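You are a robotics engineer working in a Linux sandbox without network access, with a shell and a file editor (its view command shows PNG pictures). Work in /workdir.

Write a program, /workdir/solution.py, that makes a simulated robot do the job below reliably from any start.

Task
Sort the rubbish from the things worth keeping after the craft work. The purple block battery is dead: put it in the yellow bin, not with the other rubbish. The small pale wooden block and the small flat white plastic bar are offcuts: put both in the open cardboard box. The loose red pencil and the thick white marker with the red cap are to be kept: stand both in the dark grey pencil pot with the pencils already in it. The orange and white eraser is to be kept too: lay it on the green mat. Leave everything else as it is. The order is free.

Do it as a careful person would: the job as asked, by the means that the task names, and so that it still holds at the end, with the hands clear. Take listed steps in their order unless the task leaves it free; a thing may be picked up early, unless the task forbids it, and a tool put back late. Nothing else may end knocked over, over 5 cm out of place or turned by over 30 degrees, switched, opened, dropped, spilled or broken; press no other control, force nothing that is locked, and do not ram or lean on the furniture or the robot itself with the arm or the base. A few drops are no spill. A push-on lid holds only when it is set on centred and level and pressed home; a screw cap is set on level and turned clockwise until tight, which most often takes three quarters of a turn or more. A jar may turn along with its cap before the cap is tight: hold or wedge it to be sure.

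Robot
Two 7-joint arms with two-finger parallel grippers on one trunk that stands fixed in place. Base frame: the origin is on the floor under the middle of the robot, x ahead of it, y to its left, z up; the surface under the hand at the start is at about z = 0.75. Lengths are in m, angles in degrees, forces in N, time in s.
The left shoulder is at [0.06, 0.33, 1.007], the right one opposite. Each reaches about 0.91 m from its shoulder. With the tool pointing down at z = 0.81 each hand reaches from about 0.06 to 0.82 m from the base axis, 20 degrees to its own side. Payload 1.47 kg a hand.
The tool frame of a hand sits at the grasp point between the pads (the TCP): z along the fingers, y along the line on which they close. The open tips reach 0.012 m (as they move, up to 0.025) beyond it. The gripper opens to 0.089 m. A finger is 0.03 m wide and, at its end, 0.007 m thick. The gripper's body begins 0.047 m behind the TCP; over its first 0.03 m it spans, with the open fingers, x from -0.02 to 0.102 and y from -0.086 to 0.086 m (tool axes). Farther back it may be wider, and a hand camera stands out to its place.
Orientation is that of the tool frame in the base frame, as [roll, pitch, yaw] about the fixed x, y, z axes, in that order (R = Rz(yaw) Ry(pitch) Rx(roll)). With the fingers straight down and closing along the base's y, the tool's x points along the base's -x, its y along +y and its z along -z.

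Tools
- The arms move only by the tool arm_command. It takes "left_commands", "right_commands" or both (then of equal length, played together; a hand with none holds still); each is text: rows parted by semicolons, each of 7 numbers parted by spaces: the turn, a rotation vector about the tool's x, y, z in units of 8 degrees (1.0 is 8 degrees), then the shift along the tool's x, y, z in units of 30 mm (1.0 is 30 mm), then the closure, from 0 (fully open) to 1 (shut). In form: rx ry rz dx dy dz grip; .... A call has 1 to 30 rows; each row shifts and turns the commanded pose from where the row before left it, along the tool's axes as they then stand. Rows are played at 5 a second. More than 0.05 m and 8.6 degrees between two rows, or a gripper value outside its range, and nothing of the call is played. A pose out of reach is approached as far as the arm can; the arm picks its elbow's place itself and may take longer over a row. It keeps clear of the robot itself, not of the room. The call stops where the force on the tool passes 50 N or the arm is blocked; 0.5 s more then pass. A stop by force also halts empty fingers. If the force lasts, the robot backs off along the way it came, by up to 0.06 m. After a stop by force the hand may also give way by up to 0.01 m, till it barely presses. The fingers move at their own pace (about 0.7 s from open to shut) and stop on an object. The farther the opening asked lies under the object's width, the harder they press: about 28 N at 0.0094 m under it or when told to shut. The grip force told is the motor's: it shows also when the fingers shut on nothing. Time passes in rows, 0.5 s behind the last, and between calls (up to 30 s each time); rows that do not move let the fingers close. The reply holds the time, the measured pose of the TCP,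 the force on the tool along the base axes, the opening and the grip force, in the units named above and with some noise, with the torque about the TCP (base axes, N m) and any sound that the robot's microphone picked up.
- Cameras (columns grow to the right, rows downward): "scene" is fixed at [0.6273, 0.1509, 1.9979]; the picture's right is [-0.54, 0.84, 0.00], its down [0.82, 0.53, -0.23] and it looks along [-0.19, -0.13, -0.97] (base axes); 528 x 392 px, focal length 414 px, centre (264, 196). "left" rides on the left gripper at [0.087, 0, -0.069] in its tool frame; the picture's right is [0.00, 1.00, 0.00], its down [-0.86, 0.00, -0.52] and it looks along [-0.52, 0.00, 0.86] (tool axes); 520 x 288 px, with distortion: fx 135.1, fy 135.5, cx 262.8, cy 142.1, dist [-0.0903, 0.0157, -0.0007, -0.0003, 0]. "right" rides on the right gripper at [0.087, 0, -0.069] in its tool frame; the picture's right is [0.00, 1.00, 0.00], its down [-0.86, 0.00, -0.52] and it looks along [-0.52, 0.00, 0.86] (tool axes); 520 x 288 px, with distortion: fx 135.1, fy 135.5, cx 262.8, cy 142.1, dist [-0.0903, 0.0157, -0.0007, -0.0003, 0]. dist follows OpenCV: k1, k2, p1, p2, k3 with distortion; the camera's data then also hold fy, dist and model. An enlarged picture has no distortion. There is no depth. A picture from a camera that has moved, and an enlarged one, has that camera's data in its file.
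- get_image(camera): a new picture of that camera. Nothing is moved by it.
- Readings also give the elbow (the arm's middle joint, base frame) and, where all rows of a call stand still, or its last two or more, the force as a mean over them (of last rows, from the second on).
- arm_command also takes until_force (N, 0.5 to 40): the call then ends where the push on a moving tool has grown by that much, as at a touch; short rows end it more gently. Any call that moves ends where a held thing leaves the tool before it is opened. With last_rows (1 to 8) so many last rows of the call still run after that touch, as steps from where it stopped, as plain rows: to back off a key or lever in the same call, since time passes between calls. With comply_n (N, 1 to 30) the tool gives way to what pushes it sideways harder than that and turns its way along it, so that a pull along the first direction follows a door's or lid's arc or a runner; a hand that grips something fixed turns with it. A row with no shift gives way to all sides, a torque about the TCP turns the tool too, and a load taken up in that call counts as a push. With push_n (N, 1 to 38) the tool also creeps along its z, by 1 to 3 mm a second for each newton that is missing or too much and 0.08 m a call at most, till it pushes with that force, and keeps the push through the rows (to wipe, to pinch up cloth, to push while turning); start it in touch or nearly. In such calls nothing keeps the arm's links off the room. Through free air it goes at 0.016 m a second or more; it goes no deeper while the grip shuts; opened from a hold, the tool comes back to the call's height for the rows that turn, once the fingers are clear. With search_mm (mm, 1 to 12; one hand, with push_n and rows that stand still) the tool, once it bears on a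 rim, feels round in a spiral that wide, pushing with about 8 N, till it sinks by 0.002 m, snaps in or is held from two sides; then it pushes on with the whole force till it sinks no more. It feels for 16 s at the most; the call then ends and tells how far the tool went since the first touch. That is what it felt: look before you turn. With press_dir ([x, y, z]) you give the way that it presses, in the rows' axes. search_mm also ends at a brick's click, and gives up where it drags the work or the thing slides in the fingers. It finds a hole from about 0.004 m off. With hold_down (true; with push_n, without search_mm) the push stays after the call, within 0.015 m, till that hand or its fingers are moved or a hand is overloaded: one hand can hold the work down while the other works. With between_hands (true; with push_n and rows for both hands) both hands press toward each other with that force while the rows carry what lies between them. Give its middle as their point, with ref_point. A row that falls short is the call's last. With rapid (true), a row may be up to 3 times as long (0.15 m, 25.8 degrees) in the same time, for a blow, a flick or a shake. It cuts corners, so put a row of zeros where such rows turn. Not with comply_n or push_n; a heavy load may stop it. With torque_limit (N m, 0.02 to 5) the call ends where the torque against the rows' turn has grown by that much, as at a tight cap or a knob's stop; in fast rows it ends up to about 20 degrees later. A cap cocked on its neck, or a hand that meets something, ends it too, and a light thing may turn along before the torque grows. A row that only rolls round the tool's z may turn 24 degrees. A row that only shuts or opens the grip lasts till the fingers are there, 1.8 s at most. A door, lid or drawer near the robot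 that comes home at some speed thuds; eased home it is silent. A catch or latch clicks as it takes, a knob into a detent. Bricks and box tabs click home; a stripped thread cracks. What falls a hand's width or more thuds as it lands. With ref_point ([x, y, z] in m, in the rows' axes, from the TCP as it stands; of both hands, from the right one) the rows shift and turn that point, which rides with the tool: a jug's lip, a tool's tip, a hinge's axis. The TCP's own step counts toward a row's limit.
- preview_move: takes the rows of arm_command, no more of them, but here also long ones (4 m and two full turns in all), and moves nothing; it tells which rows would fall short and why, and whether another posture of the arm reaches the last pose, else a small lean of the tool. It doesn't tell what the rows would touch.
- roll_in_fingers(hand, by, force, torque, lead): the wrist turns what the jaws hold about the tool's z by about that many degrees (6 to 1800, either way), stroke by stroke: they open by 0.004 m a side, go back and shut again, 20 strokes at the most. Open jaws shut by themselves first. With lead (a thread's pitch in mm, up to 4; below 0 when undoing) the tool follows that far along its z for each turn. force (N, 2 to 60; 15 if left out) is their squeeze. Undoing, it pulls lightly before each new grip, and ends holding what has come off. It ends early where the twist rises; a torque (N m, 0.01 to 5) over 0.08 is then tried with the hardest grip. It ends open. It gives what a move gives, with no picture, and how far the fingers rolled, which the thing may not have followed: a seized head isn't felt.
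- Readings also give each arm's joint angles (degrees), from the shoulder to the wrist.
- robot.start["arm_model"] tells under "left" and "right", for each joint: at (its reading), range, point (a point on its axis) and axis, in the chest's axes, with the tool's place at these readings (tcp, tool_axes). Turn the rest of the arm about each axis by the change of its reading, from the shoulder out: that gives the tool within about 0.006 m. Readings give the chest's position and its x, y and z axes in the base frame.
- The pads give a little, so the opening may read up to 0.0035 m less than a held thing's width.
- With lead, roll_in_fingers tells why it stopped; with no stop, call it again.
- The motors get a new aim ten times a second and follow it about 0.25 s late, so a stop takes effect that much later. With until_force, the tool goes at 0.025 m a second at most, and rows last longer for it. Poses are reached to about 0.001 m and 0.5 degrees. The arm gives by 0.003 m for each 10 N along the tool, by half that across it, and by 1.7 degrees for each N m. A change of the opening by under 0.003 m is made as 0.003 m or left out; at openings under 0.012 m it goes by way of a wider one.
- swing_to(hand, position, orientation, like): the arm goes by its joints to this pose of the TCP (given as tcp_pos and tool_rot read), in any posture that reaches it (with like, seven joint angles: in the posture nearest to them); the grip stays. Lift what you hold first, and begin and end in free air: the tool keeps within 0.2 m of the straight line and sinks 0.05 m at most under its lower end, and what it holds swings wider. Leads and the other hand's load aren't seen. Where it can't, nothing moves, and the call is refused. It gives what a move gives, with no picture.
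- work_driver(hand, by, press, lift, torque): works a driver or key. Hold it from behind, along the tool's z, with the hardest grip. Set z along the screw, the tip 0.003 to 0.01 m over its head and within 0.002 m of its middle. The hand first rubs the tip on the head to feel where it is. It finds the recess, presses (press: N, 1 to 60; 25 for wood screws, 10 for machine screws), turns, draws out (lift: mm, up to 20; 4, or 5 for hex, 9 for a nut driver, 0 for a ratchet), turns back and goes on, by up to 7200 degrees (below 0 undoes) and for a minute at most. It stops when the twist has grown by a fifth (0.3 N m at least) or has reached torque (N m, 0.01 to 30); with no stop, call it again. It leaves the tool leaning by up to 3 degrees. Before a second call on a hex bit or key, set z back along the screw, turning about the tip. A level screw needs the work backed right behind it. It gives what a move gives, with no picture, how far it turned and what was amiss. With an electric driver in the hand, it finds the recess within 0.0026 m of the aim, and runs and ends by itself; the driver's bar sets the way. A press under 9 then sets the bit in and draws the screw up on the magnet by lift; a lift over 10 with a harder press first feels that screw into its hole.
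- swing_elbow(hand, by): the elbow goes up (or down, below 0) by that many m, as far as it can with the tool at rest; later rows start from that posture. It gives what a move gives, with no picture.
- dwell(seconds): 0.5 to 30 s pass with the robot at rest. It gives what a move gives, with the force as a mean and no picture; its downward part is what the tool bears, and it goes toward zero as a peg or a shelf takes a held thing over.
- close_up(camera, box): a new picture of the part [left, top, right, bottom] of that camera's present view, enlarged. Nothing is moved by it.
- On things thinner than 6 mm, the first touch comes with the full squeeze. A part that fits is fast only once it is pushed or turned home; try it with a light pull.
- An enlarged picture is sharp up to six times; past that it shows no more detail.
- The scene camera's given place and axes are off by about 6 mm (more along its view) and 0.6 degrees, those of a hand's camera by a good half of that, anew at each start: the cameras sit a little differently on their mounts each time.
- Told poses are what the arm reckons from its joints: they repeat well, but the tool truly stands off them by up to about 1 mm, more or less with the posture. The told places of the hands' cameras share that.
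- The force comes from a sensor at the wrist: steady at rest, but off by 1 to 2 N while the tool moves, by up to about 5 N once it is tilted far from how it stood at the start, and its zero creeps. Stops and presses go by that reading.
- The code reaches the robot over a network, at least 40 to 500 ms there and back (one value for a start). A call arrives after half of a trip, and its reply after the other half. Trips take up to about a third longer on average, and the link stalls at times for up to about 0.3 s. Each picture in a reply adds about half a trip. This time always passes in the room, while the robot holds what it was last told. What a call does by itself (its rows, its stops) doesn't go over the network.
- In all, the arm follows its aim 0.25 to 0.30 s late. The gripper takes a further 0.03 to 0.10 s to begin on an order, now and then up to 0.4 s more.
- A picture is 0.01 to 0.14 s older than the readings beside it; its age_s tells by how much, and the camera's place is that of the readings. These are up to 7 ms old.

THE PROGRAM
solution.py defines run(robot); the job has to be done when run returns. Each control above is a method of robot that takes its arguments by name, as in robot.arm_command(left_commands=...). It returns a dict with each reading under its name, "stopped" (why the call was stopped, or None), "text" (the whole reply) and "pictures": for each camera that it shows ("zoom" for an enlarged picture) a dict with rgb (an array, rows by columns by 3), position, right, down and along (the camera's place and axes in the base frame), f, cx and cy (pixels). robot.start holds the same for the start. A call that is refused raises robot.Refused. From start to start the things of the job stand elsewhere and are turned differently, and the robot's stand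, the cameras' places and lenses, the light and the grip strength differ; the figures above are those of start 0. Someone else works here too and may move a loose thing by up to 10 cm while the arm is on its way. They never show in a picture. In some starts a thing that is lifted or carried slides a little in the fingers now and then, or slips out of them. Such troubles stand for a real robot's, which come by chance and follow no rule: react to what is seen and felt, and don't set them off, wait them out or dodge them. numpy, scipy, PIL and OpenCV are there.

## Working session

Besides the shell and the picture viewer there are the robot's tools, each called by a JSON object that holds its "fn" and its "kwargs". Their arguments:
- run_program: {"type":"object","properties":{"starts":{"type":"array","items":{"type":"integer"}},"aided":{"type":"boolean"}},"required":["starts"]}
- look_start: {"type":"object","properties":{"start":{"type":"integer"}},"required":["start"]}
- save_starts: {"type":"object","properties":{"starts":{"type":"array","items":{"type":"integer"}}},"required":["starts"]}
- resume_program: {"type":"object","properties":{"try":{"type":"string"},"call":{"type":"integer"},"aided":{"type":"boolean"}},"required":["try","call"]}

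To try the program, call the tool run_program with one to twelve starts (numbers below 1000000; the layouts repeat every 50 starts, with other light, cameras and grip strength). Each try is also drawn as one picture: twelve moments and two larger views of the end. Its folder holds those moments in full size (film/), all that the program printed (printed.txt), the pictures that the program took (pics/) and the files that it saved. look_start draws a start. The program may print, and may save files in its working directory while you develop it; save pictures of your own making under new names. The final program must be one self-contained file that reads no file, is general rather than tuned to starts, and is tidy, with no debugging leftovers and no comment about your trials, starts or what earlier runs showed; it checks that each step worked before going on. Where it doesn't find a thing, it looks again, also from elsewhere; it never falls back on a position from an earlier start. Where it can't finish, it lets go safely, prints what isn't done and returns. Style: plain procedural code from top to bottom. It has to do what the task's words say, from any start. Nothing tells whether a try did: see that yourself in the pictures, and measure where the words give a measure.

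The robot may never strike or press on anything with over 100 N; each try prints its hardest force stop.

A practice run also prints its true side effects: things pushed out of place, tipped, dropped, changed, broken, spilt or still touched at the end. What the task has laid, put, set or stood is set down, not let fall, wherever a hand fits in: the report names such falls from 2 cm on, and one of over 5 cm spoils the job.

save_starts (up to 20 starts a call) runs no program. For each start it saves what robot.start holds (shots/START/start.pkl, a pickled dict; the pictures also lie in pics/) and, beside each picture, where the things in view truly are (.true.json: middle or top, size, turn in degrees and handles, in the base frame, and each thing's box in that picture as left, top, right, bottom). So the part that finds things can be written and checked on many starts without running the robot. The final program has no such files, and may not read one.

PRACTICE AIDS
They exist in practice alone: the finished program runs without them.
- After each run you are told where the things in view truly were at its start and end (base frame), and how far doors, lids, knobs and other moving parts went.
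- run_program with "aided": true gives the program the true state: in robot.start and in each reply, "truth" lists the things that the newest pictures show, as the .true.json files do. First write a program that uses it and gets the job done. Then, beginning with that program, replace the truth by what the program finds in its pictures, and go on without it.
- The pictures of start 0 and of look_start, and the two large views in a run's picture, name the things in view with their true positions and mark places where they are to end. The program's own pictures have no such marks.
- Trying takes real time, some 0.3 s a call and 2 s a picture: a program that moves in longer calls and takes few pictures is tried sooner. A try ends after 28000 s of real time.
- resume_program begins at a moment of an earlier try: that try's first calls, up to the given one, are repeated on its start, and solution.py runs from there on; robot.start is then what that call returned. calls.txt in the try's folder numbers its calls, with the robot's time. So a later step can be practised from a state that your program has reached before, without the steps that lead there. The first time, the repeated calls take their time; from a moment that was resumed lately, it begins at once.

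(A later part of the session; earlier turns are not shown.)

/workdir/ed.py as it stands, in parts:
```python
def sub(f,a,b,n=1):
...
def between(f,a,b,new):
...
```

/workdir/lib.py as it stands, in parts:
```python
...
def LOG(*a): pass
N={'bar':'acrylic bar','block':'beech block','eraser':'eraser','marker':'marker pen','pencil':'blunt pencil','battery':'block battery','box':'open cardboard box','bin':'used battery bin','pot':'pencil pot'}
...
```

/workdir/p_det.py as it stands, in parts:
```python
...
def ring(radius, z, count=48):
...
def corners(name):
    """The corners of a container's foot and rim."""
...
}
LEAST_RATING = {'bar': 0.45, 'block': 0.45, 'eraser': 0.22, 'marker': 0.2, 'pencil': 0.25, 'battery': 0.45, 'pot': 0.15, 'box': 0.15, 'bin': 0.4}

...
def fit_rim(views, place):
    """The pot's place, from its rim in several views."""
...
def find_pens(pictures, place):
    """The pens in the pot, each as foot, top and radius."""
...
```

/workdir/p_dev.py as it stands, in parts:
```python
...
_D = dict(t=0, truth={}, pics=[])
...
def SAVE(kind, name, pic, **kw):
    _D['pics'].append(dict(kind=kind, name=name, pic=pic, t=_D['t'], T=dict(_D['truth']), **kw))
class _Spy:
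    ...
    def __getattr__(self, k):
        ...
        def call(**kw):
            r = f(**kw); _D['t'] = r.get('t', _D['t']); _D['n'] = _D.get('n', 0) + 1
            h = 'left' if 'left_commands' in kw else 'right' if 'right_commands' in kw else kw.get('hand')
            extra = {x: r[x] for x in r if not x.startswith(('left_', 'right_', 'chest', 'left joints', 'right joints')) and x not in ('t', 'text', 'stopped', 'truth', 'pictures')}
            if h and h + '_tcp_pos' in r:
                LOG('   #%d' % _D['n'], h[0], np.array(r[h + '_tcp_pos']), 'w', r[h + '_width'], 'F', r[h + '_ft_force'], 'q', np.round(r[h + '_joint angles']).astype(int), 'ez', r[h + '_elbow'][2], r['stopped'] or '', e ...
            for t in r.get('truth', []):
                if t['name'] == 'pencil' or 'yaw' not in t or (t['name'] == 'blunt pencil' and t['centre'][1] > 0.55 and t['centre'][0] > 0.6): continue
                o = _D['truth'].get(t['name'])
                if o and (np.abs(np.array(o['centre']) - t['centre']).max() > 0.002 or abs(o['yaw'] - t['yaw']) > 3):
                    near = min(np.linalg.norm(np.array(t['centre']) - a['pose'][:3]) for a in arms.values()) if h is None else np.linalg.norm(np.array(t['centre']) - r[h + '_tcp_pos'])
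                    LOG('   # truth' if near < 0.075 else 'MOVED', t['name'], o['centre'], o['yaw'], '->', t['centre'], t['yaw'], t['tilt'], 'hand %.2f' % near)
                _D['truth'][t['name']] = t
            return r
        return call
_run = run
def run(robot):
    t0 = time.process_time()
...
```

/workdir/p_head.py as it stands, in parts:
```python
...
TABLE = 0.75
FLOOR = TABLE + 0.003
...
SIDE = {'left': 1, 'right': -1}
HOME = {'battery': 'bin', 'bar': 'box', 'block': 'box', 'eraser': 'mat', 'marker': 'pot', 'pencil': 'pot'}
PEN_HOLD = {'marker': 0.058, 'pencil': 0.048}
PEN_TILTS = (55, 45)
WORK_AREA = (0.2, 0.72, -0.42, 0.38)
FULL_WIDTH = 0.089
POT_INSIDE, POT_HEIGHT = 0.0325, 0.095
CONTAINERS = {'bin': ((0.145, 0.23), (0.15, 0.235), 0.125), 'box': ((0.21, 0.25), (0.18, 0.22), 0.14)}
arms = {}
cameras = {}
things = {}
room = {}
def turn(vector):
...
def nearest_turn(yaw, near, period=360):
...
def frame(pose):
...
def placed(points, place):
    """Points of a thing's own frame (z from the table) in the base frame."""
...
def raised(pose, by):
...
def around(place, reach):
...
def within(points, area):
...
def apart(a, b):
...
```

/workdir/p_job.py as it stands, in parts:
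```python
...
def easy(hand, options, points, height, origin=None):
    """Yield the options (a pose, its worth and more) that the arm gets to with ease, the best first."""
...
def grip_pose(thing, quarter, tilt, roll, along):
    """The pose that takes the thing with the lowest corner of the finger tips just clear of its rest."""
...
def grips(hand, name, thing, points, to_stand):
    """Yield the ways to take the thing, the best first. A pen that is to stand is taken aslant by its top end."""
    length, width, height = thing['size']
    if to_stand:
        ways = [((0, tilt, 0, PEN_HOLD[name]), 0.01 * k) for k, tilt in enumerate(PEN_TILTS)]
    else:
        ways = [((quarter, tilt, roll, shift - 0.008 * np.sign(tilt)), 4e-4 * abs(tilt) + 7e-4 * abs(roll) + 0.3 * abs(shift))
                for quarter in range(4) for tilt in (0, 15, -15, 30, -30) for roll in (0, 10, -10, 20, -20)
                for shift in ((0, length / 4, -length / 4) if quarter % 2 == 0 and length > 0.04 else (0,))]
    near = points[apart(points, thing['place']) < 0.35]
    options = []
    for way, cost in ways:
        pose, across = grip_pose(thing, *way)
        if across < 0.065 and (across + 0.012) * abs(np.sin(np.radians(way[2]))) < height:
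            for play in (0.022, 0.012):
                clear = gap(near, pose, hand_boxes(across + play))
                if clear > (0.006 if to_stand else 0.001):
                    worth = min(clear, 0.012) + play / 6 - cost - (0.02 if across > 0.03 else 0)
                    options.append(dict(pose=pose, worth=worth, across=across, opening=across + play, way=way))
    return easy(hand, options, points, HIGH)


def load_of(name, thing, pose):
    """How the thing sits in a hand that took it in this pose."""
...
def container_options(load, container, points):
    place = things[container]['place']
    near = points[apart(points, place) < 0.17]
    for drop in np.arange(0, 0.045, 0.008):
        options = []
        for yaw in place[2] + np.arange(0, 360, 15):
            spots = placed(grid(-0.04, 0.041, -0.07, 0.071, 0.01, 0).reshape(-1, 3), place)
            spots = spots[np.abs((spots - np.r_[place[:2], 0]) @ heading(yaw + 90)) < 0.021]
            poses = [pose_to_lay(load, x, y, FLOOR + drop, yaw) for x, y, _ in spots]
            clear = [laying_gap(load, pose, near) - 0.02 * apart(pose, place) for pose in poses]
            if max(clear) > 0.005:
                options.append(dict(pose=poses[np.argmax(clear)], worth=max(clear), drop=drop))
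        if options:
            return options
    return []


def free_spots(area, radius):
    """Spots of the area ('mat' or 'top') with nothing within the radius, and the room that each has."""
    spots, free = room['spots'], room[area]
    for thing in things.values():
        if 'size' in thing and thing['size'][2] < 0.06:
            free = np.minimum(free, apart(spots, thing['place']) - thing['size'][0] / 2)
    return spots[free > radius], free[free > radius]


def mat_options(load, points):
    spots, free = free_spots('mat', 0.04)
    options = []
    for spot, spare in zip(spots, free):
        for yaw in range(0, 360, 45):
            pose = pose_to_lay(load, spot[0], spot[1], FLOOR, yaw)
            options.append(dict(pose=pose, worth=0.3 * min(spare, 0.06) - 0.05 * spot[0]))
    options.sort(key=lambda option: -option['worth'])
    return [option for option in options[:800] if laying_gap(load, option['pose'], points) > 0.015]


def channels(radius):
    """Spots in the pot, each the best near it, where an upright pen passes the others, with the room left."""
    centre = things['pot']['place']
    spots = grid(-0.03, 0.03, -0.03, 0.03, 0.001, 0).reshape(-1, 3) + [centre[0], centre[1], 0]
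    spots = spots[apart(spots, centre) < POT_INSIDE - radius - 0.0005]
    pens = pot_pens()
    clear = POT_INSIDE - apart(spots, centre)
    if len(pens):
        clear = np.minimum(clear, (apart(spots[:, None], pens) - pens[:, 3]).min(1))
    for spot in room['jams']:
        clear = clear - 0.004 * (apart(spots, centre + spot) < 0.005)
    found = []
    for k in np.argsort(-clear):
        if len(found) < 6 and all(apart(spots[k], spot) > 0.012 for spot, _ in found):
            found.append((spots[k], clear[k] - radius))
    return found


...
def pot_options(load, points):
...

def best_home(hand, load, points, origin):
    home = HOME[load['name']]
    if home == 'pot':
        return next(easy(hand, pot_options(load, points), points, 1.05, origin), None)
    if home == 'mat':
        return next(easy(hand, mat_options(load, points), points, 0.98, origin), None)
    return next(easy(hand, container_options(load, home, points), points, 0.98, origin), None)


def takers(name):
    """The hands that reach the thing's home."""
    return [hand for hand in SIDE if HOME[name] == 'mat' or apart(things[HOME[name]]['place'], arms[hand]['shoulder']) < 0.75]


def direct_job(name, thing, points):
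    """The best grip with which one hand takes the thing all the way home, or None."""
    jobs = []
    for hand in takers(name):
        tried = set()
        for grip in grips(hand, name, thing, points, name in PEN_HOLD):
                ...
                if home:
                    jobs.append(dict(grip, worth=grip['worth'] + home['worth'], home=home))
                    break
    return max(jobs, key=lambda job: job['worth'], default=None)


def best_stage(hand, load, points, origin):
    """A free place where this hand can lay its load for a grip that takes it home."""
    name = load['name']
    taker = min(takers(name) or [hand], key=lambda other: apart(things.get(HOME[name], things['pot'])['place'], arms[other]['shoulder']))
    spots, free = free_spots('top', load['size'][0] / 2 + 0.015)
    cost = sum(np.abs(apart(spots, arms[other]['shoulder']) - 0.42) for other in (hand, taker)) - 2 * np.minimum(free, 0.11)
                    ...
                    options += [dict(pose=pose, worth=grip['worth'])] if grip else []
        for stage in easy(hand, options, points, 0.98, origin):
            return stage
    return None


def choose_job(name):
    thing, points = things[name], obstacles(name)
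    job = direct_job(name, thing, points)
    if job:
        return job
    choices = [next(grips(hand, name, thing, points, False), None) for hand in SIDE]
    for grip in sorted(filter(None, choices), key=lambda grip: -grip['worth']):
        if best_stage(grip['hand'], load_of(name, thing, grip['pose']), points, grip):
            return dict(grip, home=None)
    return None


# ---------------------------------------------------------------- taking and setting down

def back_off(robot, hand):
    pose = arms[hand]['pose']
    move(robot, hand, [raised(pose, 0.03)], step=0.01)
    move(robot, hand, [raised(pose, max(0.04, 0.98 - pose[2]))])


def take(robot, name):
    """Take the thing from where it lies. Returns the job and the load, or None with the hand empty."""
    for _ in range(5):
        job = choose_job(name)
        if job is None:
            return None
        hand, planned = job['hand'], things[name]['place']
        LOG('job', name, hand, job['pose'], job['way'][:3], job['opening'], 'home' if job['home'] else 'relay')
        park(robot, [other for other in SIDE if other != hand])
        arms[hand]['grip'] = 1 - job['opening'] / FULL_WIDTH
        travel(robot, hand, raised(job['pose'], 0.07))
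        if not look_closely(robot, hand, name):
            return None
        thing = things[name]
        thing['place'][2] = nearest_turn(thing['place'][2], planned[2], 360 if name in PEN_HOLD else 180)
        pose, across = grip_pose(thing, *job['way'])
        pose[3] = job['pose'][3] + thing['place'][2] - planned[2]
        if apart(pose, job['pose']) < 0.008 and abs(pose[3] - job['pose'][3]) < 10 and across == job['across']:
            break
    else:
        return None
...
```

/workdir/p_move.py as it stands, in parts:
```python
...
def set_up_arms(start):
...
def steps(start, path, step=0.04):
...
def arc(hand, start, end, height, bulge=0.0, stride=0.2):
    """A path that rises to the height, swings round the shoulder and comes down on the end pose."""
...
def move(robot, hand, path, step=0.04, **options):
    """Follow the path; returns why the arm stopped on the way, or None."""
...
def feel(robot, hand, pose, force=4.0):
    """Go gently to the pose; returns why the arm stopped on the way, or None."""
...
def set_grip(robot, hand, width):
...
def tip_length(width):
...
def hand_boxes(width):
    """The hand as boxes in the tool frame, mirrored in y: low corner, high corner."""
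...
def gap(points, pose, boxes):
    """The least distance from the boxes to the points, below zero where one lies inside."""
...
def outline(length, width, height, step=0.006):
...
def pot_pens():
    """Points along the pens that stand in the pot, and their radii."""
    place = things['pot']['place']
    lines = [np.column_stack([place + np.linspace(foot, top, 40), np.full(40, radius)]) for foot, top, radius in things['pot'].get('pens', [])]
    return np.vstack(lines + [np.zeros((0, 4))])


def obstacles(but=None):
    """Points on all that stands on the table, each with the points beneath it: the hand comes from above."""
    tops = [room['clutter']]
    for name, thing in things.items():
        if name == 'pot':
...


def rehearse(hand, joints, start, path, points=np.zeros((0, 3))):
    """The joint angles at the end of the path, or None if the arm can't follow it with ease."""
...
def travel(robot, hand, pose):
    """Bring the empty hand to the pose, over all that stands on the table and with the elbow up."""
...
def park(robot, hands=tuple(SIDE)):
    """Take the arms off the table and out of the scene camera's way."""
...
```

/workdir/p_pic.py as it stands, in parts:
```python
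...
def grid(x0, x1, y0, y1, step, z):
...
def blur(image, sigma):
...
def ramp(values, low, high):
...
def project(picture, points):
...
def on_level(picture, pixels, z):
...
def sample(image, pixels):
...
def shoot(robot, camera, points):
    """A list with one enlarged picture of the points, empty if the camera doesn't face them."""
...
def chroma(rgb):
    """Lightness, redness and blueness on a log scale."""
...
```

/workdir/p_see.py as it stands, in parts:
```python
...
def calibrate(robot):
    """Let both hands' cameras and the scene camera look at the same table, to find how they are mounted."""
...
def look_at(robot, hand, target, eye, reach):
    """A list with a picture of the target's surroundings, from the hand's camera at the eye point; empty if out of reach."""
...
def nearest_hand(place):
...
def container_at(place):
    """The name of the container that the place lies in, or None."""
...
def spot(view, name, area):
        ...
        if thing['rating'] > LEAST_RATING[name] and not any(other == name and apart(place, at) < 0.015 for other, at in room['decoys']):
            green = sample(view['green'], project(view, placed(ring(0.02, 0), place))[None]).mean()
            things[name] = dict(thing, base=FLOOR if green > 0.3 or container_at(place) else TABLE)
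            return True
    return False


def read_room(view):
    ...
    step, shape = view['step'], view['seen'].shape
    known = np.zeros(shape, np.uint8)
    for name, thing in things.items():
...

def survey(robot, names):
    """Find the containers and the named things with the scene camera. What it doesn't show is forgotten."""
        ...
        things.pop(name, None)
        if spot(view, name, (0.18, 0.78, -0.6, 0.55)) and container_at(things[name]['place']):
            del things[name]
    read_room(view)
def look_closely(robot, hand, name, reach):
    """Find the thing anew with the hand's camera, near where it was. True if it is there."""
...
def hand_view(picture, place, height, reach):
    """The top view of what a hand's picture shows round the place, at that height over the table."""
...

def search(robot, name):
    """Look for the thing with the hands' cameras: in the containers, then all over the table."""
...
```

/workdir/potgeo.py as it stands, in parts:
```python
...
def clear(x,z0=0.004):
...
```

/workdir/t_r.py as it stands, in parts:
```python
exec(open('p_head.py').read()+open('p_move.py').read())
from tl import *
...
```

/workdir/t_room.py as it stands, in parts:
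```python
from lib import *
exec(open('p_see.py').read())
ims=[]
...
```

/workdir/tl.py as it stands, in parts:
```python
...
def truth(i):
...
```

View /workdir/pics/z.png

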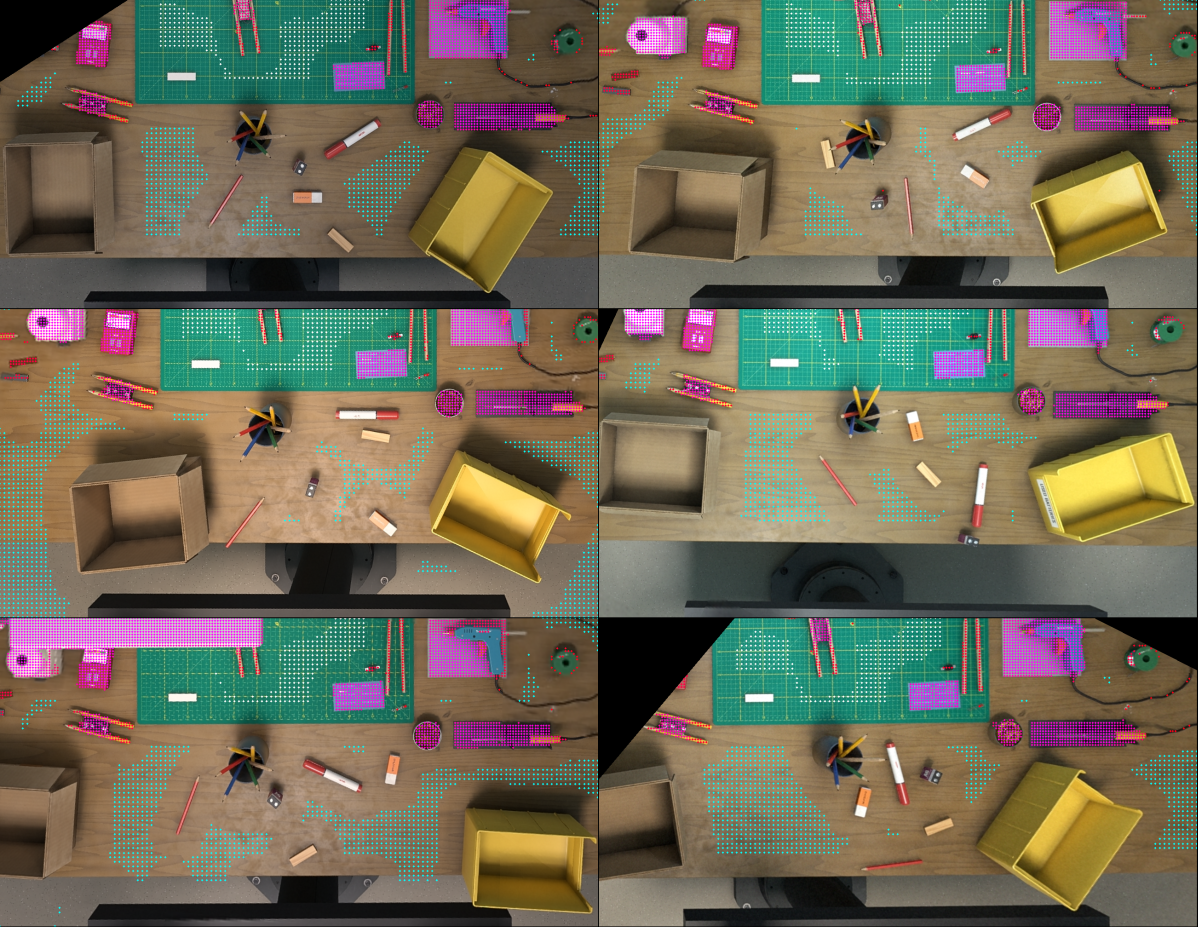

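```bash
cd /workdir && python3 - <<'EOF'
from ed import *
f='p_see.py'
sub(f,"""            green = sample(view['green'], project(view, placed(ring(0.02, 0), place))[None]).mean()
            things[name] = dict(thing, base=FLOOR if green > 0.3 or container_at(place) else TABLE)
""","""            if name in HOME:
                beside = placed(outline(thing['size'][0] + 0.02, thing['size'][1] + 0.03, 0), place)
                green = sample(view['green'], project(view, beside)[None]).mean()
                thing.update(site=container_at(place) or ('mat' if green > 0.75 else 'table'),
                             base=FLOOR if green > 0.35 or container_at(place) else TABLE)
            things[name] = thing
""")
between(f,"    known = np.zeros(shape, np.uint8)","def survey(",'''    tall, small = np.zeros((2, *shape), np.uint8)
    for name, thing in things.items():
        if name in CONTAINERS:
            points = corners(name)
        elif name == 'pot':
            points = np.vstack([ring(0.036, 0), ring(0.062, 0.15)])
        else:
            points = np.vstack([outline(*thing['size'][:2], z, 1) for z in (0, thing['size'][2])])
        hull = cv2.convexHull(project(view, placed(points, thing['place'])).astype(np.int32))
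        cv2.fillConvexPoly(small if name in HOME else tall, hull, 1)
    tall, small = (cv2.dilate(mask, np.ones((round(0.016 / step),) * 2)) > 0 for mask in (tall, small))
    bare, green = (cv2.medianBlur((view[colour] > 0.4).astype(np.uint8), 7) > 0 for colour in ('bare', 'green'))
    points = on_level(view, np.dstack(np.meshgrid(np.arange(shape[1]), np.arange(shape[0]))).astype(float), TABLE)
    wood = view['brown'][points[:, 0, 0] < 0.42][:, np.abs(points[0, :, 1]) < 0.15].mean(1)
    room['edge'] = points[np.argmax(np.convolve(wood, [1] * 20 + [-1] * 20, 'valid')) + 20, 0, 0]
    table = view['seen'] & ~tall & (points[..., 0] > room['edge'] + 0.012)

    def depth(mask):
        return cv2.distanceTransform(np.pad(mask & table, 1).astype(np.uint8), cv2.DIST_L2, 3)[1:-1, 1:-1] * step

    inner = depth(~bare & ~small)
    height = np.minimum(2 * cv2.dilate(inner, np.ones((round(0.04 / step),) * 2)), 0.06)
    room['clutter'] = (points + height[..., None] * [0, 0, 1])[::6, ::6][inner[::6, ::6] > 0.001]
    room['spots'] = (points + green[..., None] * [0, 0, FLOOR - TABLE])[::10, ::10].reshape(-1, 3)
    room['mat'] = depth(green)[::10, ::10].ravel()
    room['top'] = np.maximum(room['mat'], depth((bare | small) & ~green)[::10, ::10].ravel())


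''')
sub(f,"""        if spot(view, name, (0.18, 0.78, -0.6, 0.55)) and container_at(things[name]['place']):
""","""        if spot(view, name, (0.18, 0.78, -0.6, 0.55)) and things[name]['site'] in CONTAINERS:
""")
sub(f,"def search(",'''def seat(robot, hand, load):
    """The load as the held pen sits in the fingers now, judged by where its red parts begin and end."""
    name, arm = load['name'], arms[hand]

    def pen_points(slide, tilt, along, out):
        axis, face_up = frame([0, 0, 0, 0, tilt, 0])[[0, 2]]
        pinch = load['centre'] + PEN_HOLD[name] * frame([0, 0, 0, 0, load['tilt'], 0])[0]
        return pinch + np.multiply.outer(along + slide - PEN_HOLD[name], axis) + out * face_up

    frame_points = pen_points(0, load['tilt'], np.array([-0.1, 0.1]), 0) + [[[0, 0.03, 0]], [[0, -0.03, 0]]]
    pictures = shoot(robot, hand, arm['pose'][:3] + frame_points.reshape(-1, 3) @ arm['axes'].T)
    SAVE('seat', name, pictures, load=load, pose=arm['pose'], axes=arm['axes'])
    if not pictures:
        return load
    _, red, blue = chroma(blur(pictures[0]['rgb'], 0.7))
    red = ramp(red - cameras[hand]['wood'][0], 0.1, 0.45) * ramp(blue, -0.45, -0.25)
    edges, signs = np.array(RED_EDGES[name]).T
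    offsets = np.array([0.0005, 0.002, 0.004, 0.006])
    along = edges[:, None, None] + signs[:, None, None] * np.array([offsets, -offsets])
    ways = grid(-0.02, 0.0201, -0.02, 0.0201, 0.0004, 0).reshape(-1, 3)[:, :2] * [1, 1000] + [0, load['tilt']]
    points = np.array([pen_points(*way, along.ravel(), load['size'][2] / 2) for way in ways])
    shares = sample(red, project(pictures[0], arm['pose'][:3] + points @ arm['axes'].T)).reshape(len(ways), -1, 2, 4).mean(3)
    ratings = (shares[..., 0] - shares[..., 1]).mean(1) - 0.002 * np.abs(ways[:, 1] - load['tilt']) - 2 * np.abs(ways[:, 0])
    slide, tilt = ways[ratings.argmax()]
    LOG('seat', name, ratings.max(), slide, tilt - load['tilt'])
    return dict(load, tilt=tilt, centre=pen_points(slide, tilt, 0, 0)) if ratings.max() > 0.5 else load


def search(''')
sub('p_det.py',"LEAST_RATING =","# Where a pen's red begins (+1) or ends (-1), along it from its middle.\nRED_EDGES = {'marker': ((-0.06, -1), (0.0205, 1), (0.068, -1)), 'pencil': ((-0.069, 1), (0.0525, -1))}\nLEAST_RATING =")
sub('p_move.py',"    place = things['pot']['place']\n    lines","    place = things['pot']['place'] * [1, 1, 0]\n    lines")
sub('p_move.py',"    tops = [room['clutter']]\n","    tops = [room['clutter'] - (room['clutter'][:, 2:] - TABLE) * [0, 0, room['daring']]]\n")
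f='p_job.py'
between(f,"        ways = [((quarter","    near = points","""        shifts = (0, length / 4, -length / 4) + ((0.05, -0.05) if name in PEN_HOLD else ()) if length > 0.04 else (0,)
        ways = [((quarter, tilt, roll, shift - 0.008 * np.sign(tilt)), 4e-4 * abs(tilt) + 7e-4 * abs(roll) + 0.3 * abs(shift))
                for quarter in range(4) for tilt in (0, 15, -15, 30, -30) for roll in (0, 7, -7, 14, -14, 21, -21)
                for shift in (shifts if quarter % 2 == 0 else (0,))]
""")
sub(f,"""        if across < 0.065 and (across + 0.012) * abs(np.sin(np.radians(way[2]))) < height:
            for play in (0.022, 0.012):
""","""        askew = (across + 0.012) * abs(np.sin(np.radians(way[2])))
        if across < 0.065 and askew + 0.002 < height * (0.5 if name in PEN_HOLD else 0.7):
            for play in (0.012,) if way[2] else (0.022, 0.012):
""")
sub(f,"""    near = points[apart(points, place) < 0.17]
""","""    near = points[apart(points, place) < 0.17]
    taken = [thing['place'] for thing in things.values() if thing.get('site') == container]
""")
sub(f,"""                options.append(dict(pose=poses[np.argmax(clear)], worth=max(clear), drop=drop))
""","""                pose = poses[np.argmax(clear)]
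                spare = min([0.06] + [apart(pose, other) for other in taken])
                options.append(dict(pose=pose, worth=max(clear) + 0.2 * spare, drop=drop))
""")
between(f,"def free_spots(","def mat_options",'''def free_spots(area, load, radius):
    """Spots of the area ('mat' or 'top') with nothing within the radius, and the room that each has."""
    spots, free = room['spots'], room[area]
    for name in HOME:
        if name in things and name != load['name']:
            free = np.minimum(free, apart(spots, things[name]['place']) - things[name]['size'][0] / 2)
    chosen = (free > radius) & within(spots, WORK_AREA)
    return spots[chosen], free[chosen]


''')
sub(f,"free_spots('mat', 0.04)","free_spots('mat', load, 0.04)")
sub(f,"free_spots('top', load['size'][0] / 2 + 0.015)","free_spots('top', load, load['size'][0] / 2 + 0.008)")
sub(f,"    centre = things['pot']['place']\n    spots = grid(-0.03, 0.03, -0.03, 0.03, 0.001, 0).reshape(-1, 3) + [centre[0], centre[1], 0]\n","    centre = things['pot']['place'] * [1, 1, 0]\n    spots = grid(*around(centre, 0.03), 0.001, 0).reshape(-1, 3)\n")
sub(f,"""                    jobs.append(dict(grip, worth=grip['worth'] + home['worth'], home=home))
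""","""                    jobs.append(dict(grip, worth=grip['worth'] + home['worth'], goal=home))
""")
between(f,"def best_home(","def takers(",'''def goal_of(option, load, site):
    """The option as a goal: it tells where the load's middle is to end, however it then sits in the hand."""
    return option and dict(option, site=site, middle=option['pose'][:3] + frame(option['pose']) @ load['centre'])


def best_home(hand, load, points, origin):
    home = HOME[load['name']]
    if home == 'pot':
        options = pot_options(load, points)
    elif home == 'mat':
        options = mat_options(load, points)
    else:
        options = container_options(load, home, points)
    return goal_of(next(easy(hand, options, points, HOVER[home], origin), None), load, home)


''')
sub(f,"""        for stage in easy(hand, options, points, 0.98, origin):
            return stage
""","""        for stage in easy(hand, options, points, HOVER['table'], origin):
            return goal_of(stage, load, 'table')
""")
between(f,"def choose_job(",None,'''def choose_job(name):
    """A grip and a goal: the thing's home if one hand can take it there, else a place to take it from anew."""
    thing, points = things[name], obstacles(name)
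    job = direct_job(name, thing, points)
    if job:
        return job
    choices = [next(grips(hand, name, thing, points, False), None) for hand in SIDE]
    for grip in sorted(filter(None, choices), key=lambda grip: -grip['worth']):
        stage = best_stage(grip['hand'], load_of(name, thing, grip['pose']), points, grip)
        if stage:
            return dict(grip, goal=stage)
    return None


# ---------------------------------------------------------------- taking and setting down

def back_off(robot, hand):
    pose = arms[hand]['pose']
    move(robot, hand, [raised(pose, 0.03)], step=0.01)
    move(robot, hand, [raised(pose, max(0.04, 0.98 - pose[2]))])


def approach(robot, name):
    """Bring an open hand over the thing, as its own camera shows it. Returns the job and the grip's pose, or None."""
    for _ in range(4):
        job = choose_job(name)
        if job is None:
            return None
        hand, planned = job['hand'], things[name]['place']
        LOG('job', name, hand, job['pose'], job['way'][:3], job['opening'], job['goal']['site'])
        park(robot, [other for other in SIDE if other != hand])
        arms[hand]['grip'] = 1 - job['opening'] / FULL_WIDTH
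        travel(robot, hand, raised(job['pose'], 0.07))
        if not look_closely(robot, hand, name, things[name]['size'][0] / 2 + 0.045):
            room['decoys'].append((name, planned))
            return None
        thing = things[name]
        thing['place'][2] = nearest_turn(thing['place'][2], planned[2], 360 if name in PEN_HOLD else 180)
        pose, across = grip_pose(thing, *job['way'])
        pose[3] = nearest_turn(pose[3], job['pose'][3])
        if apart(pose, job['pose']) < 0.006 and abs(pose[3] - job['pose'][3]) < 10 and across == job['across']:
            return job, pose
    return None


def take(robot, name, job, pose):
    """Close the hand on the thing. Returns the load, or None with the hand empty and clear."""
    hand, thing = job['hand'], things[name]
    move(robot, hand, [raised(pose, 0.06)])
    if not move(robot, hand, [raised(pose, 0.012)], step=0.01, until_force=5):
        touched = feel(robot, hand, raised(pose, -0.006 if thing['size'][2] < 0.02 else 0))
        if arms[hand]['pose'][2] < pose[2] + 0.004:
            if touched:
                move(robot, hand, [raised(arms[hand]['pose'], tip_length(job['across']) - tip_length(job['opening']) + 0.0008)])
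            width = set_grip(robot, hand, 0)
            LOG('grip', name, 'dz', arms[hand]['pose'][2] - pose[2], 'width', width)
            if abs(width - job['across']) < 0.005:
                return dict(load_of(name, thing, arms[hand]['pose']), gripped=width)
            set_grip(robot, hand, job['opening'])
    LOG('take failed', name, arms[hand]['pose'] - pose)
    back_off(robot, hand)
    return None


def holding(hand, load):
    return arms[hand]['width'] > min(load['gripped'] - 0.004, 0.6 * load['gripped'])


def low_route(hand, load, end, bulge, points):
    """A path to the end pose that keeps the hand and its load just over what lies beneath them."""
    start = arms[hand]['pose']
    path = np.array([start] + steps(start, arc(hand, start * [1, 1, 0, 1, 1, 1] + [0, 0, end[2], 0, 0, 0], end, 0, bulge)[1:], 0.025))
    body = np.vstack([outline(load['length'], load['width'], z * load['size'][2], 1) for z in (-0.5, 0.5)])
    body = load['centre'] + body @ frame([0, 0, 0, 0, load['tilt'], 0])
    boxes = np.vstack([hand_boxes(load['width']), np.r_[body.min(0), body.max(0)]])
    for pose in path:
        near = points[apart(points, pose) < 0.25]
        pose[2] = FLOOR + 0.03 - (body @ frame(pose)[2]).min()
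        while gap(near, pose, boxes) < 0.02:
            pose[2] += 0.015
    path[0, 2], path[-1, 2] = max(path[0, 2], start[2]), max(path[-1, 2], end[2])
    way = np.r_[0, np.cumsum(apart(path[1:], path[:-1]))]
    path[:, 2] = (path[:, 2] - np.maximum(0, 1.3 * np.abs(way - way[:, None]) - 0.02)).max(1)
    return [*path, end]


def carry(robot, hand, load, end):
    """Bring the load to the pose, low and off the table's edge and the containers if the arm can. True if it got there."""
    arm, points = arms[hand], obstacles(load['name'])

    def risk(bulge):
        under = np.array(steps(arm['pose'], arc(hand, arm['pose'], end, 0, bulge), 0.01))
        under = under[np.r_[True, apart(under[1:], under[:-1]) > 0.002]]
        return 20 * abs(bulge) + (under[:, 0] < room['edge'] + 0.06).sum() + sum(
            4 * np.maximum(0, 1 - apart(under, things[name]['place']) / radius).sum()
            for name, radius in (('pot', 0.13), ('bin', 0.16), ('box', 0.17)) if name != HOME[load['name']] and name in things)

    path = [end]
    if apart(arm['pose'], end) > 0.02 or np.abs(arm['pose'][3:] - end[3:]).max() > 15:
        routes = (low_route(hand, load, end, bulge, points) for bulge in sorted(np.arange(-0.16, 0.17, 0.04), key=risk)[:5])
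        path = next((route for route in routes if rehearse(hand, arm['joints'], arm['pose'], route, points) is not None),
                    arc(hand, arm['pose'], end, HOVER['pot' if end[4] < load['tilt'] - 45 else 'table']))
    lifted = steps(arm['pose'], [raised(arm['pose'], 0.02)], 0.011) if path[0][2] > arm['pose'][2] + 0.02 else []
    LOG('carry', len(path), np.round(np.array(path)[::3, 2] - TABLE, 2))
    return move(robot, hand, lifted + path, step=0.045) is None and holding(hand, load)


def let_go(robot, hand, load):
    set_grip(robot, hand, max(arms[hand]['width'], load['gripped']) + 0.009)
    back_off(robot, hand)


def aim(load, goal):
    """The hand's pose that puts the load at the goal."""
    pose = np.r_[goal['middle'], goal['pose'][3], load['tilt'] - 90 * (goal['site'] == 'pot'), 0]
    pose[:3] -= frame(pose) @ load['centre']
    return pose


def check_site(robot, hand, goal):
    """Look at the goal's container from over it. Returns the goal as the container stands now, and if it was seen."""
    site = goal['site']
    before = things[site]
    if not look_closely(robot, hand, site, 0.12 if site == 'pot' else 0.2):
        return goal, False
    was, now = before['place'], things[site]['place']
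    now[2] = was[2] if site == 'pot' else nearest_turn(now[2], was[2], 180)
    LOG('site', site, now - was)
    things[site] = before if site == 'pot' and apart(now, was) < 0.004 else dict(before, place=now)
    middle = placed((goal['middle'] - [*was[:2], TABLE]) @ turn([0, 0, np.radians(was[2])]), things[site]['place'])
    return dict(goal, middle=middle, pose=goal['pose'] + [0, 0, 0, now[2] - was[2], 0, 0]), True


def lower(robot, hand, load, goal, sure):
    """Lower the load till it touches. Returns how far short of the goal that was."""
    pose, stopped = aim(load, goal), None
    if goal['site'] == 'pot':
        inward = np.r_[things['pot']['place'][:2] - goal['middle'][:2], 0, 0, 0, 0] * 0.2
        depth = POT_HEIGHT - 0.003 - goal['drop']
        move(robot, hand, [raised(pose + inward, arms[hand]['pose'][2] - pose[2])])
        way_in = [raised(pose + inward, depth - 0.006), raised(pose, depth - 0.016), raised(pose, 0.012)]
        stopped = move(robot, hand, way_in, step=0.01, until_force=4)
    elif arms[hand]['pose'][2] > pose[2] + 0.035:
        above = raised(pose, arms[hand]['pose'][2] - pose[2])
        stopped = move(robot, hand, [above, raised(pose, 0.02)], step=0.03, **({} if sure else {'until_force': 4}))
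    if not stopped:
        feel(robot, hand, raised(pose, 0 if goal.get('drop') else -0.01))
    LOG('lowered', load['name'], arms[hand]['pose'][2] - pose[2], arms[hand]['width'])
    return arms[hand]['pose'][2] - pose[2]


def deliver(robot, job, load):
    """Set the load down at the job's goal. True if it was; else it has slipped out or is put back."""
    hand, name, goal = job['hand'], load['name'], job['goal']
    site, origin = goal['site'], dict(pose=arms[hand]['pose'], middle=np.r_[things[name]['place'][:2], FLOOR + load['size'][2] / 2], site='table')
    for attempt in range(5):
        if goal is None or not holding(hand, load):
            break
        pose, sure = aim(load, goal), False
        LOG('goal', name, pose, *['%s %.4f' % (k, goal[k]) for k in ('worth', 'drop', 'clear', 'spare') if k in goal])
        if carry(robot, hand, load, raised(pose, HOVER[site] - pose[2] if site in things else 0.03)):
            if site in things:
                goal, sure = check_site(robot, hand, goal)
            if site == 'pot':
                load = seat(robot, hand, load)
            change = aim(load, goal) - pose
            if np.linalg.norm(change[:3]) < 0.02 and np.abs(change[3:]).max() < 6:
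                if lower(robot, hand, load, goal, sure) < 0.012 + 0.005 * attempt and holding(hand, load):
                    let_go(robot, hand, load)
                    things[name] = dict(size=load['size'], base=FLOOR, site=site, place=np.r_[goal['middle'][:2], pose[3] + load['twist']])
                    return True
                if site == 'pot':
                    room['jams'].append((goal['middle'] - things['pot']['place']) * [1, 1, 0])
                move(robot, hand, [raised(arms[hand]['pose'], max(0.03, HOVER[site] - arms[hand]['pose'][2]))], step=0.02)
        if holding(hand, load):
            goal = (best_stage if site == 'table' else best_home)(hand, load, obstacles(name), arms[hand])
    LOG('deliver failed', name, arms[hand]['width'])
    if holding(hand, load):
        carry(robot, hand, load, raised(aim(load, origin), 0.03))
        lower(robot, hand, load, origin, False)
    let_go(robot, hand, load)
    return False


# ---------------------------------------------------------------- the job

def arrived(robot, hand, name):
    """Look whether the thing that was just let go is at its home."""
    if name in PEN_HOLD:
        del things[name]
        count = len(things['pot']['pens'])
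        inspect_pot(robot)
        return len(things['pot']['pens']) > count
    return look_closely(robot, hand, name, 0.09) and things[name]['site'] == HOME[name]


def bring_home(robot, name, loose):
    """Find the thing and take it home, trying again after a slip or a miss. True once it is there."""
    home, set_down, room['decoys'] = HOME[name], False, []
    for _ in range(8):
        survey(robot, loose)
        for needed in ('pot', home):
            if needed != 'mat' and needed not in things and not search(robot, needed):
                return False
        if 'pens' not in things['pot']:
            inspect_pot(robot)
        if name not in things and (set_down or not search(robot, name)):
            return set_down
        refused = len(room['decoys'])
        ready = approach(robot, name)
        if not ready and len(room['decoys']) == refused:
            return set_down or things[name]['site'] == home
        load = ready and take(robot, name, *ready)
        if load:
            set_down = deliver(robot, ready[0], load) and things[name]['site'] == home
            if set_down and arrived(robot, ready[0]['hand'], name):
                return True
    return set_down


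def strays(robot, names):
    """Those of the things that the cameras show lying away from their homes."""
    room['decoys'], found = [], []
    survey(robot, list(HOME))
    for name in names:
        if name in things and things[name]['site'] != HOME[name]:
            target = np.r_[things[name]['place'][:2], TABLE]
            for picture in look_at(robot, nearest_hand(target), target, target + [0, 0, 0.3], 0.12):
                if spot(hand_view(picture, target, 0, 0.12), name, around(target, 0.02)) and things[name]['site'] != HOME[name]:
                    found.append(name)
    return found


def run(robot):
    things.clear()
    room.update(jams=[], decoys=[])
    set_up_arms(robot.start)
    calibrate(robot)
    loose = list(HOME)
    for daring in (0, 0.4, 0.7):
        room['daring'] = daring
        for name in loose[:]:
            if bring_home(robot, name, loose):
                loose.remove(name)
                LOG('DONE', name)
        loose += strays(robot, [name for name in HOME if name not in loose])
        if not loose:
            break
    park(robot)
    for name in loose:
        print('Not done: the %s is not %s the %s.' % (name, 'on' if HOME[name] == 'mat' else 'in', HOME[name]))
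''')
sub('p_head.py',"PEN_HOLD =","HOVER = {'bin': 0.98, 'box': 0.99, 'pot': 1.05, 'mat': 0.95, 'table': 0.98}\nPEN_HOLD =")
sub('p_dev.py',"    _D['pics'].append(dict(kind=kind, name=name, pic=pic, t=_D['t'], T=dict(_D['truth']), **kw))","    _D['pics'].append(dict(kind=kind, name=name, pic=pic, t=_D['t'], T=dict(_D['truth']), P=_D.get('pens'), cameras=dict(cameras), things={k: dict(v) for k, v in things.items()}, **kw))")
sub('p_dev.py',"            for t in r.get('truth', []):\n","            P = [t for t in r.get('truth', []) if t['name'] == 'pencil']\n            if len(P) >= 6: _D['pens'] = P\n            for t in r.get('truth', []):\n                if t['name'] == 'glued pencil' or (t['name'] == 'block battery' and t['centre'][0] > 0.76 and t['centre'][1] > 0.3): continue\n")
sub('p_dev.py',"_run = run\n","""_N={'bar':'acrylic bar','block':'beech block','eraser':'eraser','marker':'marker pen','pencil':'blunt pencil','battery':'block battery','box':'open cardboard box','bin':'used battery bin','pot':'pencil pot'}
_spot = spot
def spot(view, name, area):
    ok = _spot(view, name, area); t = _D['truth'].get(_N[name])
    if ok and t:
        e = things[name]['place'] - [*t['centre'][:2], t['yaw']]; e[2] = 0 if name == 'pot' else nearest_turn(e[2], 0, 360 if name in PEN_HOLD else 180)
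        big = np.hypot(*e[:2]) > (0.012 if name in CONTAINERS else 0.006 if view['eye'][2] > 1.5 else 0.003) or abs(e[2]) > 8
        LOG('WRONG' if big else '   # err', name, 'scene' if view['eye'][2] > 1.5 else 'hand', '%.2f' % things[name]['rating'], (e * [1e3, 1e3, 1]).round(1))
    elif not ok: LOG('unseen', name, 'scene' if view['eye'][2] > 1.5 else 'hand')
    return ok
_inspect = inspect_pot
def inspect_pot(robot):
    _inspect(robot); t = _D['truth'].get('pencil pot')
    LOG('pens', len(things['pot']['pens']), [round(p[2] * 1e3) for p in things['pot']['pens']], t and ((things['pot']['place'][:2] - t['centre'][:2]) * 1e3).round(1))
_run = run
""")
EOF
cat > mk.sh <<'EOF'
cat p_head.py p_pic.py p_det.py p_see.py p_move.py p_job.py p_dev.py $@ > solution.py
EOF
sh mk.sh; python3 -c "import solution"; python3 -m pyflakes solution.py 2>&1 | head
cat > t_pot2.py <<'EOF'
from lib import *
from t_pot import tpens
exec(open('p_see.py').read())
for i in (0,9,21):
    D=load(i);T=truth(i);c=np.r_[T[N['pot']]['centre'][:2],0]; t0=time.time()
    p=fit_rim([hand_view(q,c,POT_HEIGHT,0.07) for q in D['pot']],c+[0.003,-0.003,0]); print(i,(p-c)*1e3,[round(float(x[3]),2) for x in find_pens(D['pot'],p)],time.time()-t0)
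EOF
python3 t_pot2.py
```

```text
python3.13: No module named pyflakes
0 [1.3 0.4 0. ] [0.41, 0.34, 0.06, 0.06, 0.04, 0.03, 0.02, 0.0, 0.0] 0.8703925609588623
9 [-1.  -0.6  0. ] [0.31, 0.3, 0.23, 0.04, 0.04, 0.03, 0.03, 0.02] 0.7219748497009277
21 [-0.3  2.   0. ] [0.43, 0.35, 0.26, 0.07, 0.02, 0.02, 0.02, 0.01, 0.01] 0.6152489185333252
```

{"fn": "run_program", "kwargs": {"starts": [6,8], "aided": true}}

```text
start 6: the program ran to its end; ended at 1155 s after 785 calls; force stops 0; side effects: none; picture: runs/014_start6/film.png
truly, at the start (base frame, m): block battery middle [0.399, -0.093, 0.774], turned -16.0 degrees; used battery bin middle [0.336, -0.429, 0.812], turned -15.0 degrees; beech block middle [0.508, -0.084, 0.754], turned -74.0 degrees; open cardboard box middle [0.382, 0.44, 0.82], turned -31.0 degrees; acrylic bar middle [0.65, 0.25, 0.755], turned -90.0 degrees; eraser middle [0.307, 0.104, 0.756], turned -158.0 degrees; craft mat middle [0.816, 0.05, 0.751], turned -90.0 degrees; blunt pencil middle [0.367, 0.187, 0.753], turned -8.0 degrees; pencil pot middle [0.53, 0.1, 0.797], turned -90.0 degrees; marker pen middle [0.38, -0.147, 0.759], turned -169.0 degrees; pencil middle [0.518, 0.117, 0.831], turned 153.0 degrees; pencil middle [0.526, 0.082, 0.828], turned -76.0 degrees; pencil middle [0.517, 0.097, 0.82], turned -132.0 degrees; pencil middle [0.535, 0.115, 0.825], turned 107.0 degrees; pencil middle [0.545, 0.088, 0.83], turned -13.0 degrees; pencil middle [0.55, 0.102, 0.83], turned 38.0 degrees
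truly, at the end (base frame, m): block battery middle [0.359, -0.437, 0.778], turned -105.0 degrees; used battery bin middle [0.336, -0.429, 0.812], turned -15.0 degrees; beech block middle [0.402, 0.48, 0.76], turned -120.0 degrees; open cardboard box middle [0.382, 0.44, 0.82], turned -31.0 degrees; acrylic bar middle [0.368, 0.422, 0.758], turned 60.0 degrees; eraser middle [0.66, 0.279, 0.759], turned 180.0 degrees; craft mat middle [0.816, 0.05, 0.751], turned -90.0 degrees; blunt pencil middle [0.367, 0.187, 0.753], turned -8.0 degrees; pencil pot middle [0.531, 0.1, 0.797], turned -91.0 degrees; marker pen middle [0.548, 0.115, 0.822], turned 129.0 degrees
truly, parts that move: shavings drawer slides from 0 (shut) to 48 (open) mm: -0 at the start, -0 to -0 on the way, -0 at the end; glue gun trigger slides from 0 (shut) to 10 (open) mm: -0 at the start, -0 to -0 on the way, -0 at the end; tester button slides from 0 (shut) to 2 (open) mm: -0 at the start, -0 to -0 on the way, -0 at the end; spare switch button slides from 0 (shut) to 2 (open) mm: -0 at the start, -0 to -0 on the way, -0 at the end
Not done: the pencil is not in the pot.
Not done: the battery is not in the bin.

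start 8: the program ran to its end; ended at 1657 s after 959 calls; force stops 0; side effects: none; picture: runs/014_start8/film.png
truly, at the start (base frame, m): block battery middle [0.396, 0.123, 0.774], turned -163.0 degrees; used battery bin middle [0.365, -0.429, 0.812], turned -179.0 degrees; beech block middle [0.49, -0.003, 0.754], turned -171.0 degrees; open cardboard box middle [0.381, 0.4, 0.82], turned 157.0 degrees; acrylic bar middle [0.65, 0.25, 0.755], turned -90.0 degrees; eraser middle [0.345, 0.065, 0.756], turned 22.0 degrees; craft mat middle [0.816, 0.05, 0.751], turned -90.0 degrees; blunt pencil middle [0.368, -0.014, 0.753], turned 30.0 degrees; pencil pot middle [0.53, 0.1, 0.797], turned -90.0 degrees; marker pen middle [0.383, -0.164, 0.759], turned 0.0 degrees; pencil middle [0.518, 0.117, 0.831], turned 153.0 degrees; pencil middle [0.517, 0.097, 0.82], turned -132.0 degrees; pencil middle [0.535, 0.115, 0.825], turned 107.0 degrees; pencil middle [0.526, 0.082, 0.828], turned -76.0 degrees; pencil middle [0.55, 0.102, 0.83], turned 38.0 degrees; pencil middle [0.545, 0.088, 0.83], turned -13.0 degrees
truly, at the end (base frame, m): block battery middle [0.389, -0.426, 0.778], turned 91.0 degrees; used battery bin middle [0.365, -0.429, 0.812], turned -179.0 degrees; beech block middle [0.398, 0.433, 0.76], turned 67.0 degrees; open cardboard box middle [0.381, 0.4, 0.82], turned 157.0 degrees; acrylic bar middle [0.372, 0.368, 0.758], turned 67.0 degrees; eraser middle [0.65, 0.281, 0.759], turned 0.0 degrees; craft mat middle [0.816, 0.05, 0.751], turned -90.0 degrees; blunt pencil middle [0.509, 0.088, 0.823], turned -58.0 degrees; pencil pot middle [0.533, 0.101, 0.797], turned -95.0 degrees; marker pen middle [0.548, 0.113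, 0.822], turned 80.0 degrees
truly, parts that move: shavings drawer slides from 0 (shut) to 48 (open) mm: -0 at the start, -0 to -0 on the way, -0 at the end; glue gun trigger slides from 0 (shut) to 10 (open) mm: -0 at the start, -0 to -0 on the way, -0 at the end; tester button slides from 0 (shut) to 2 (open) mm: -0 at the start, -0 to -0 on the way, -0 at the end
Not done: the battery is not in the bin.
Not done: the pencil is not in the pot.
```

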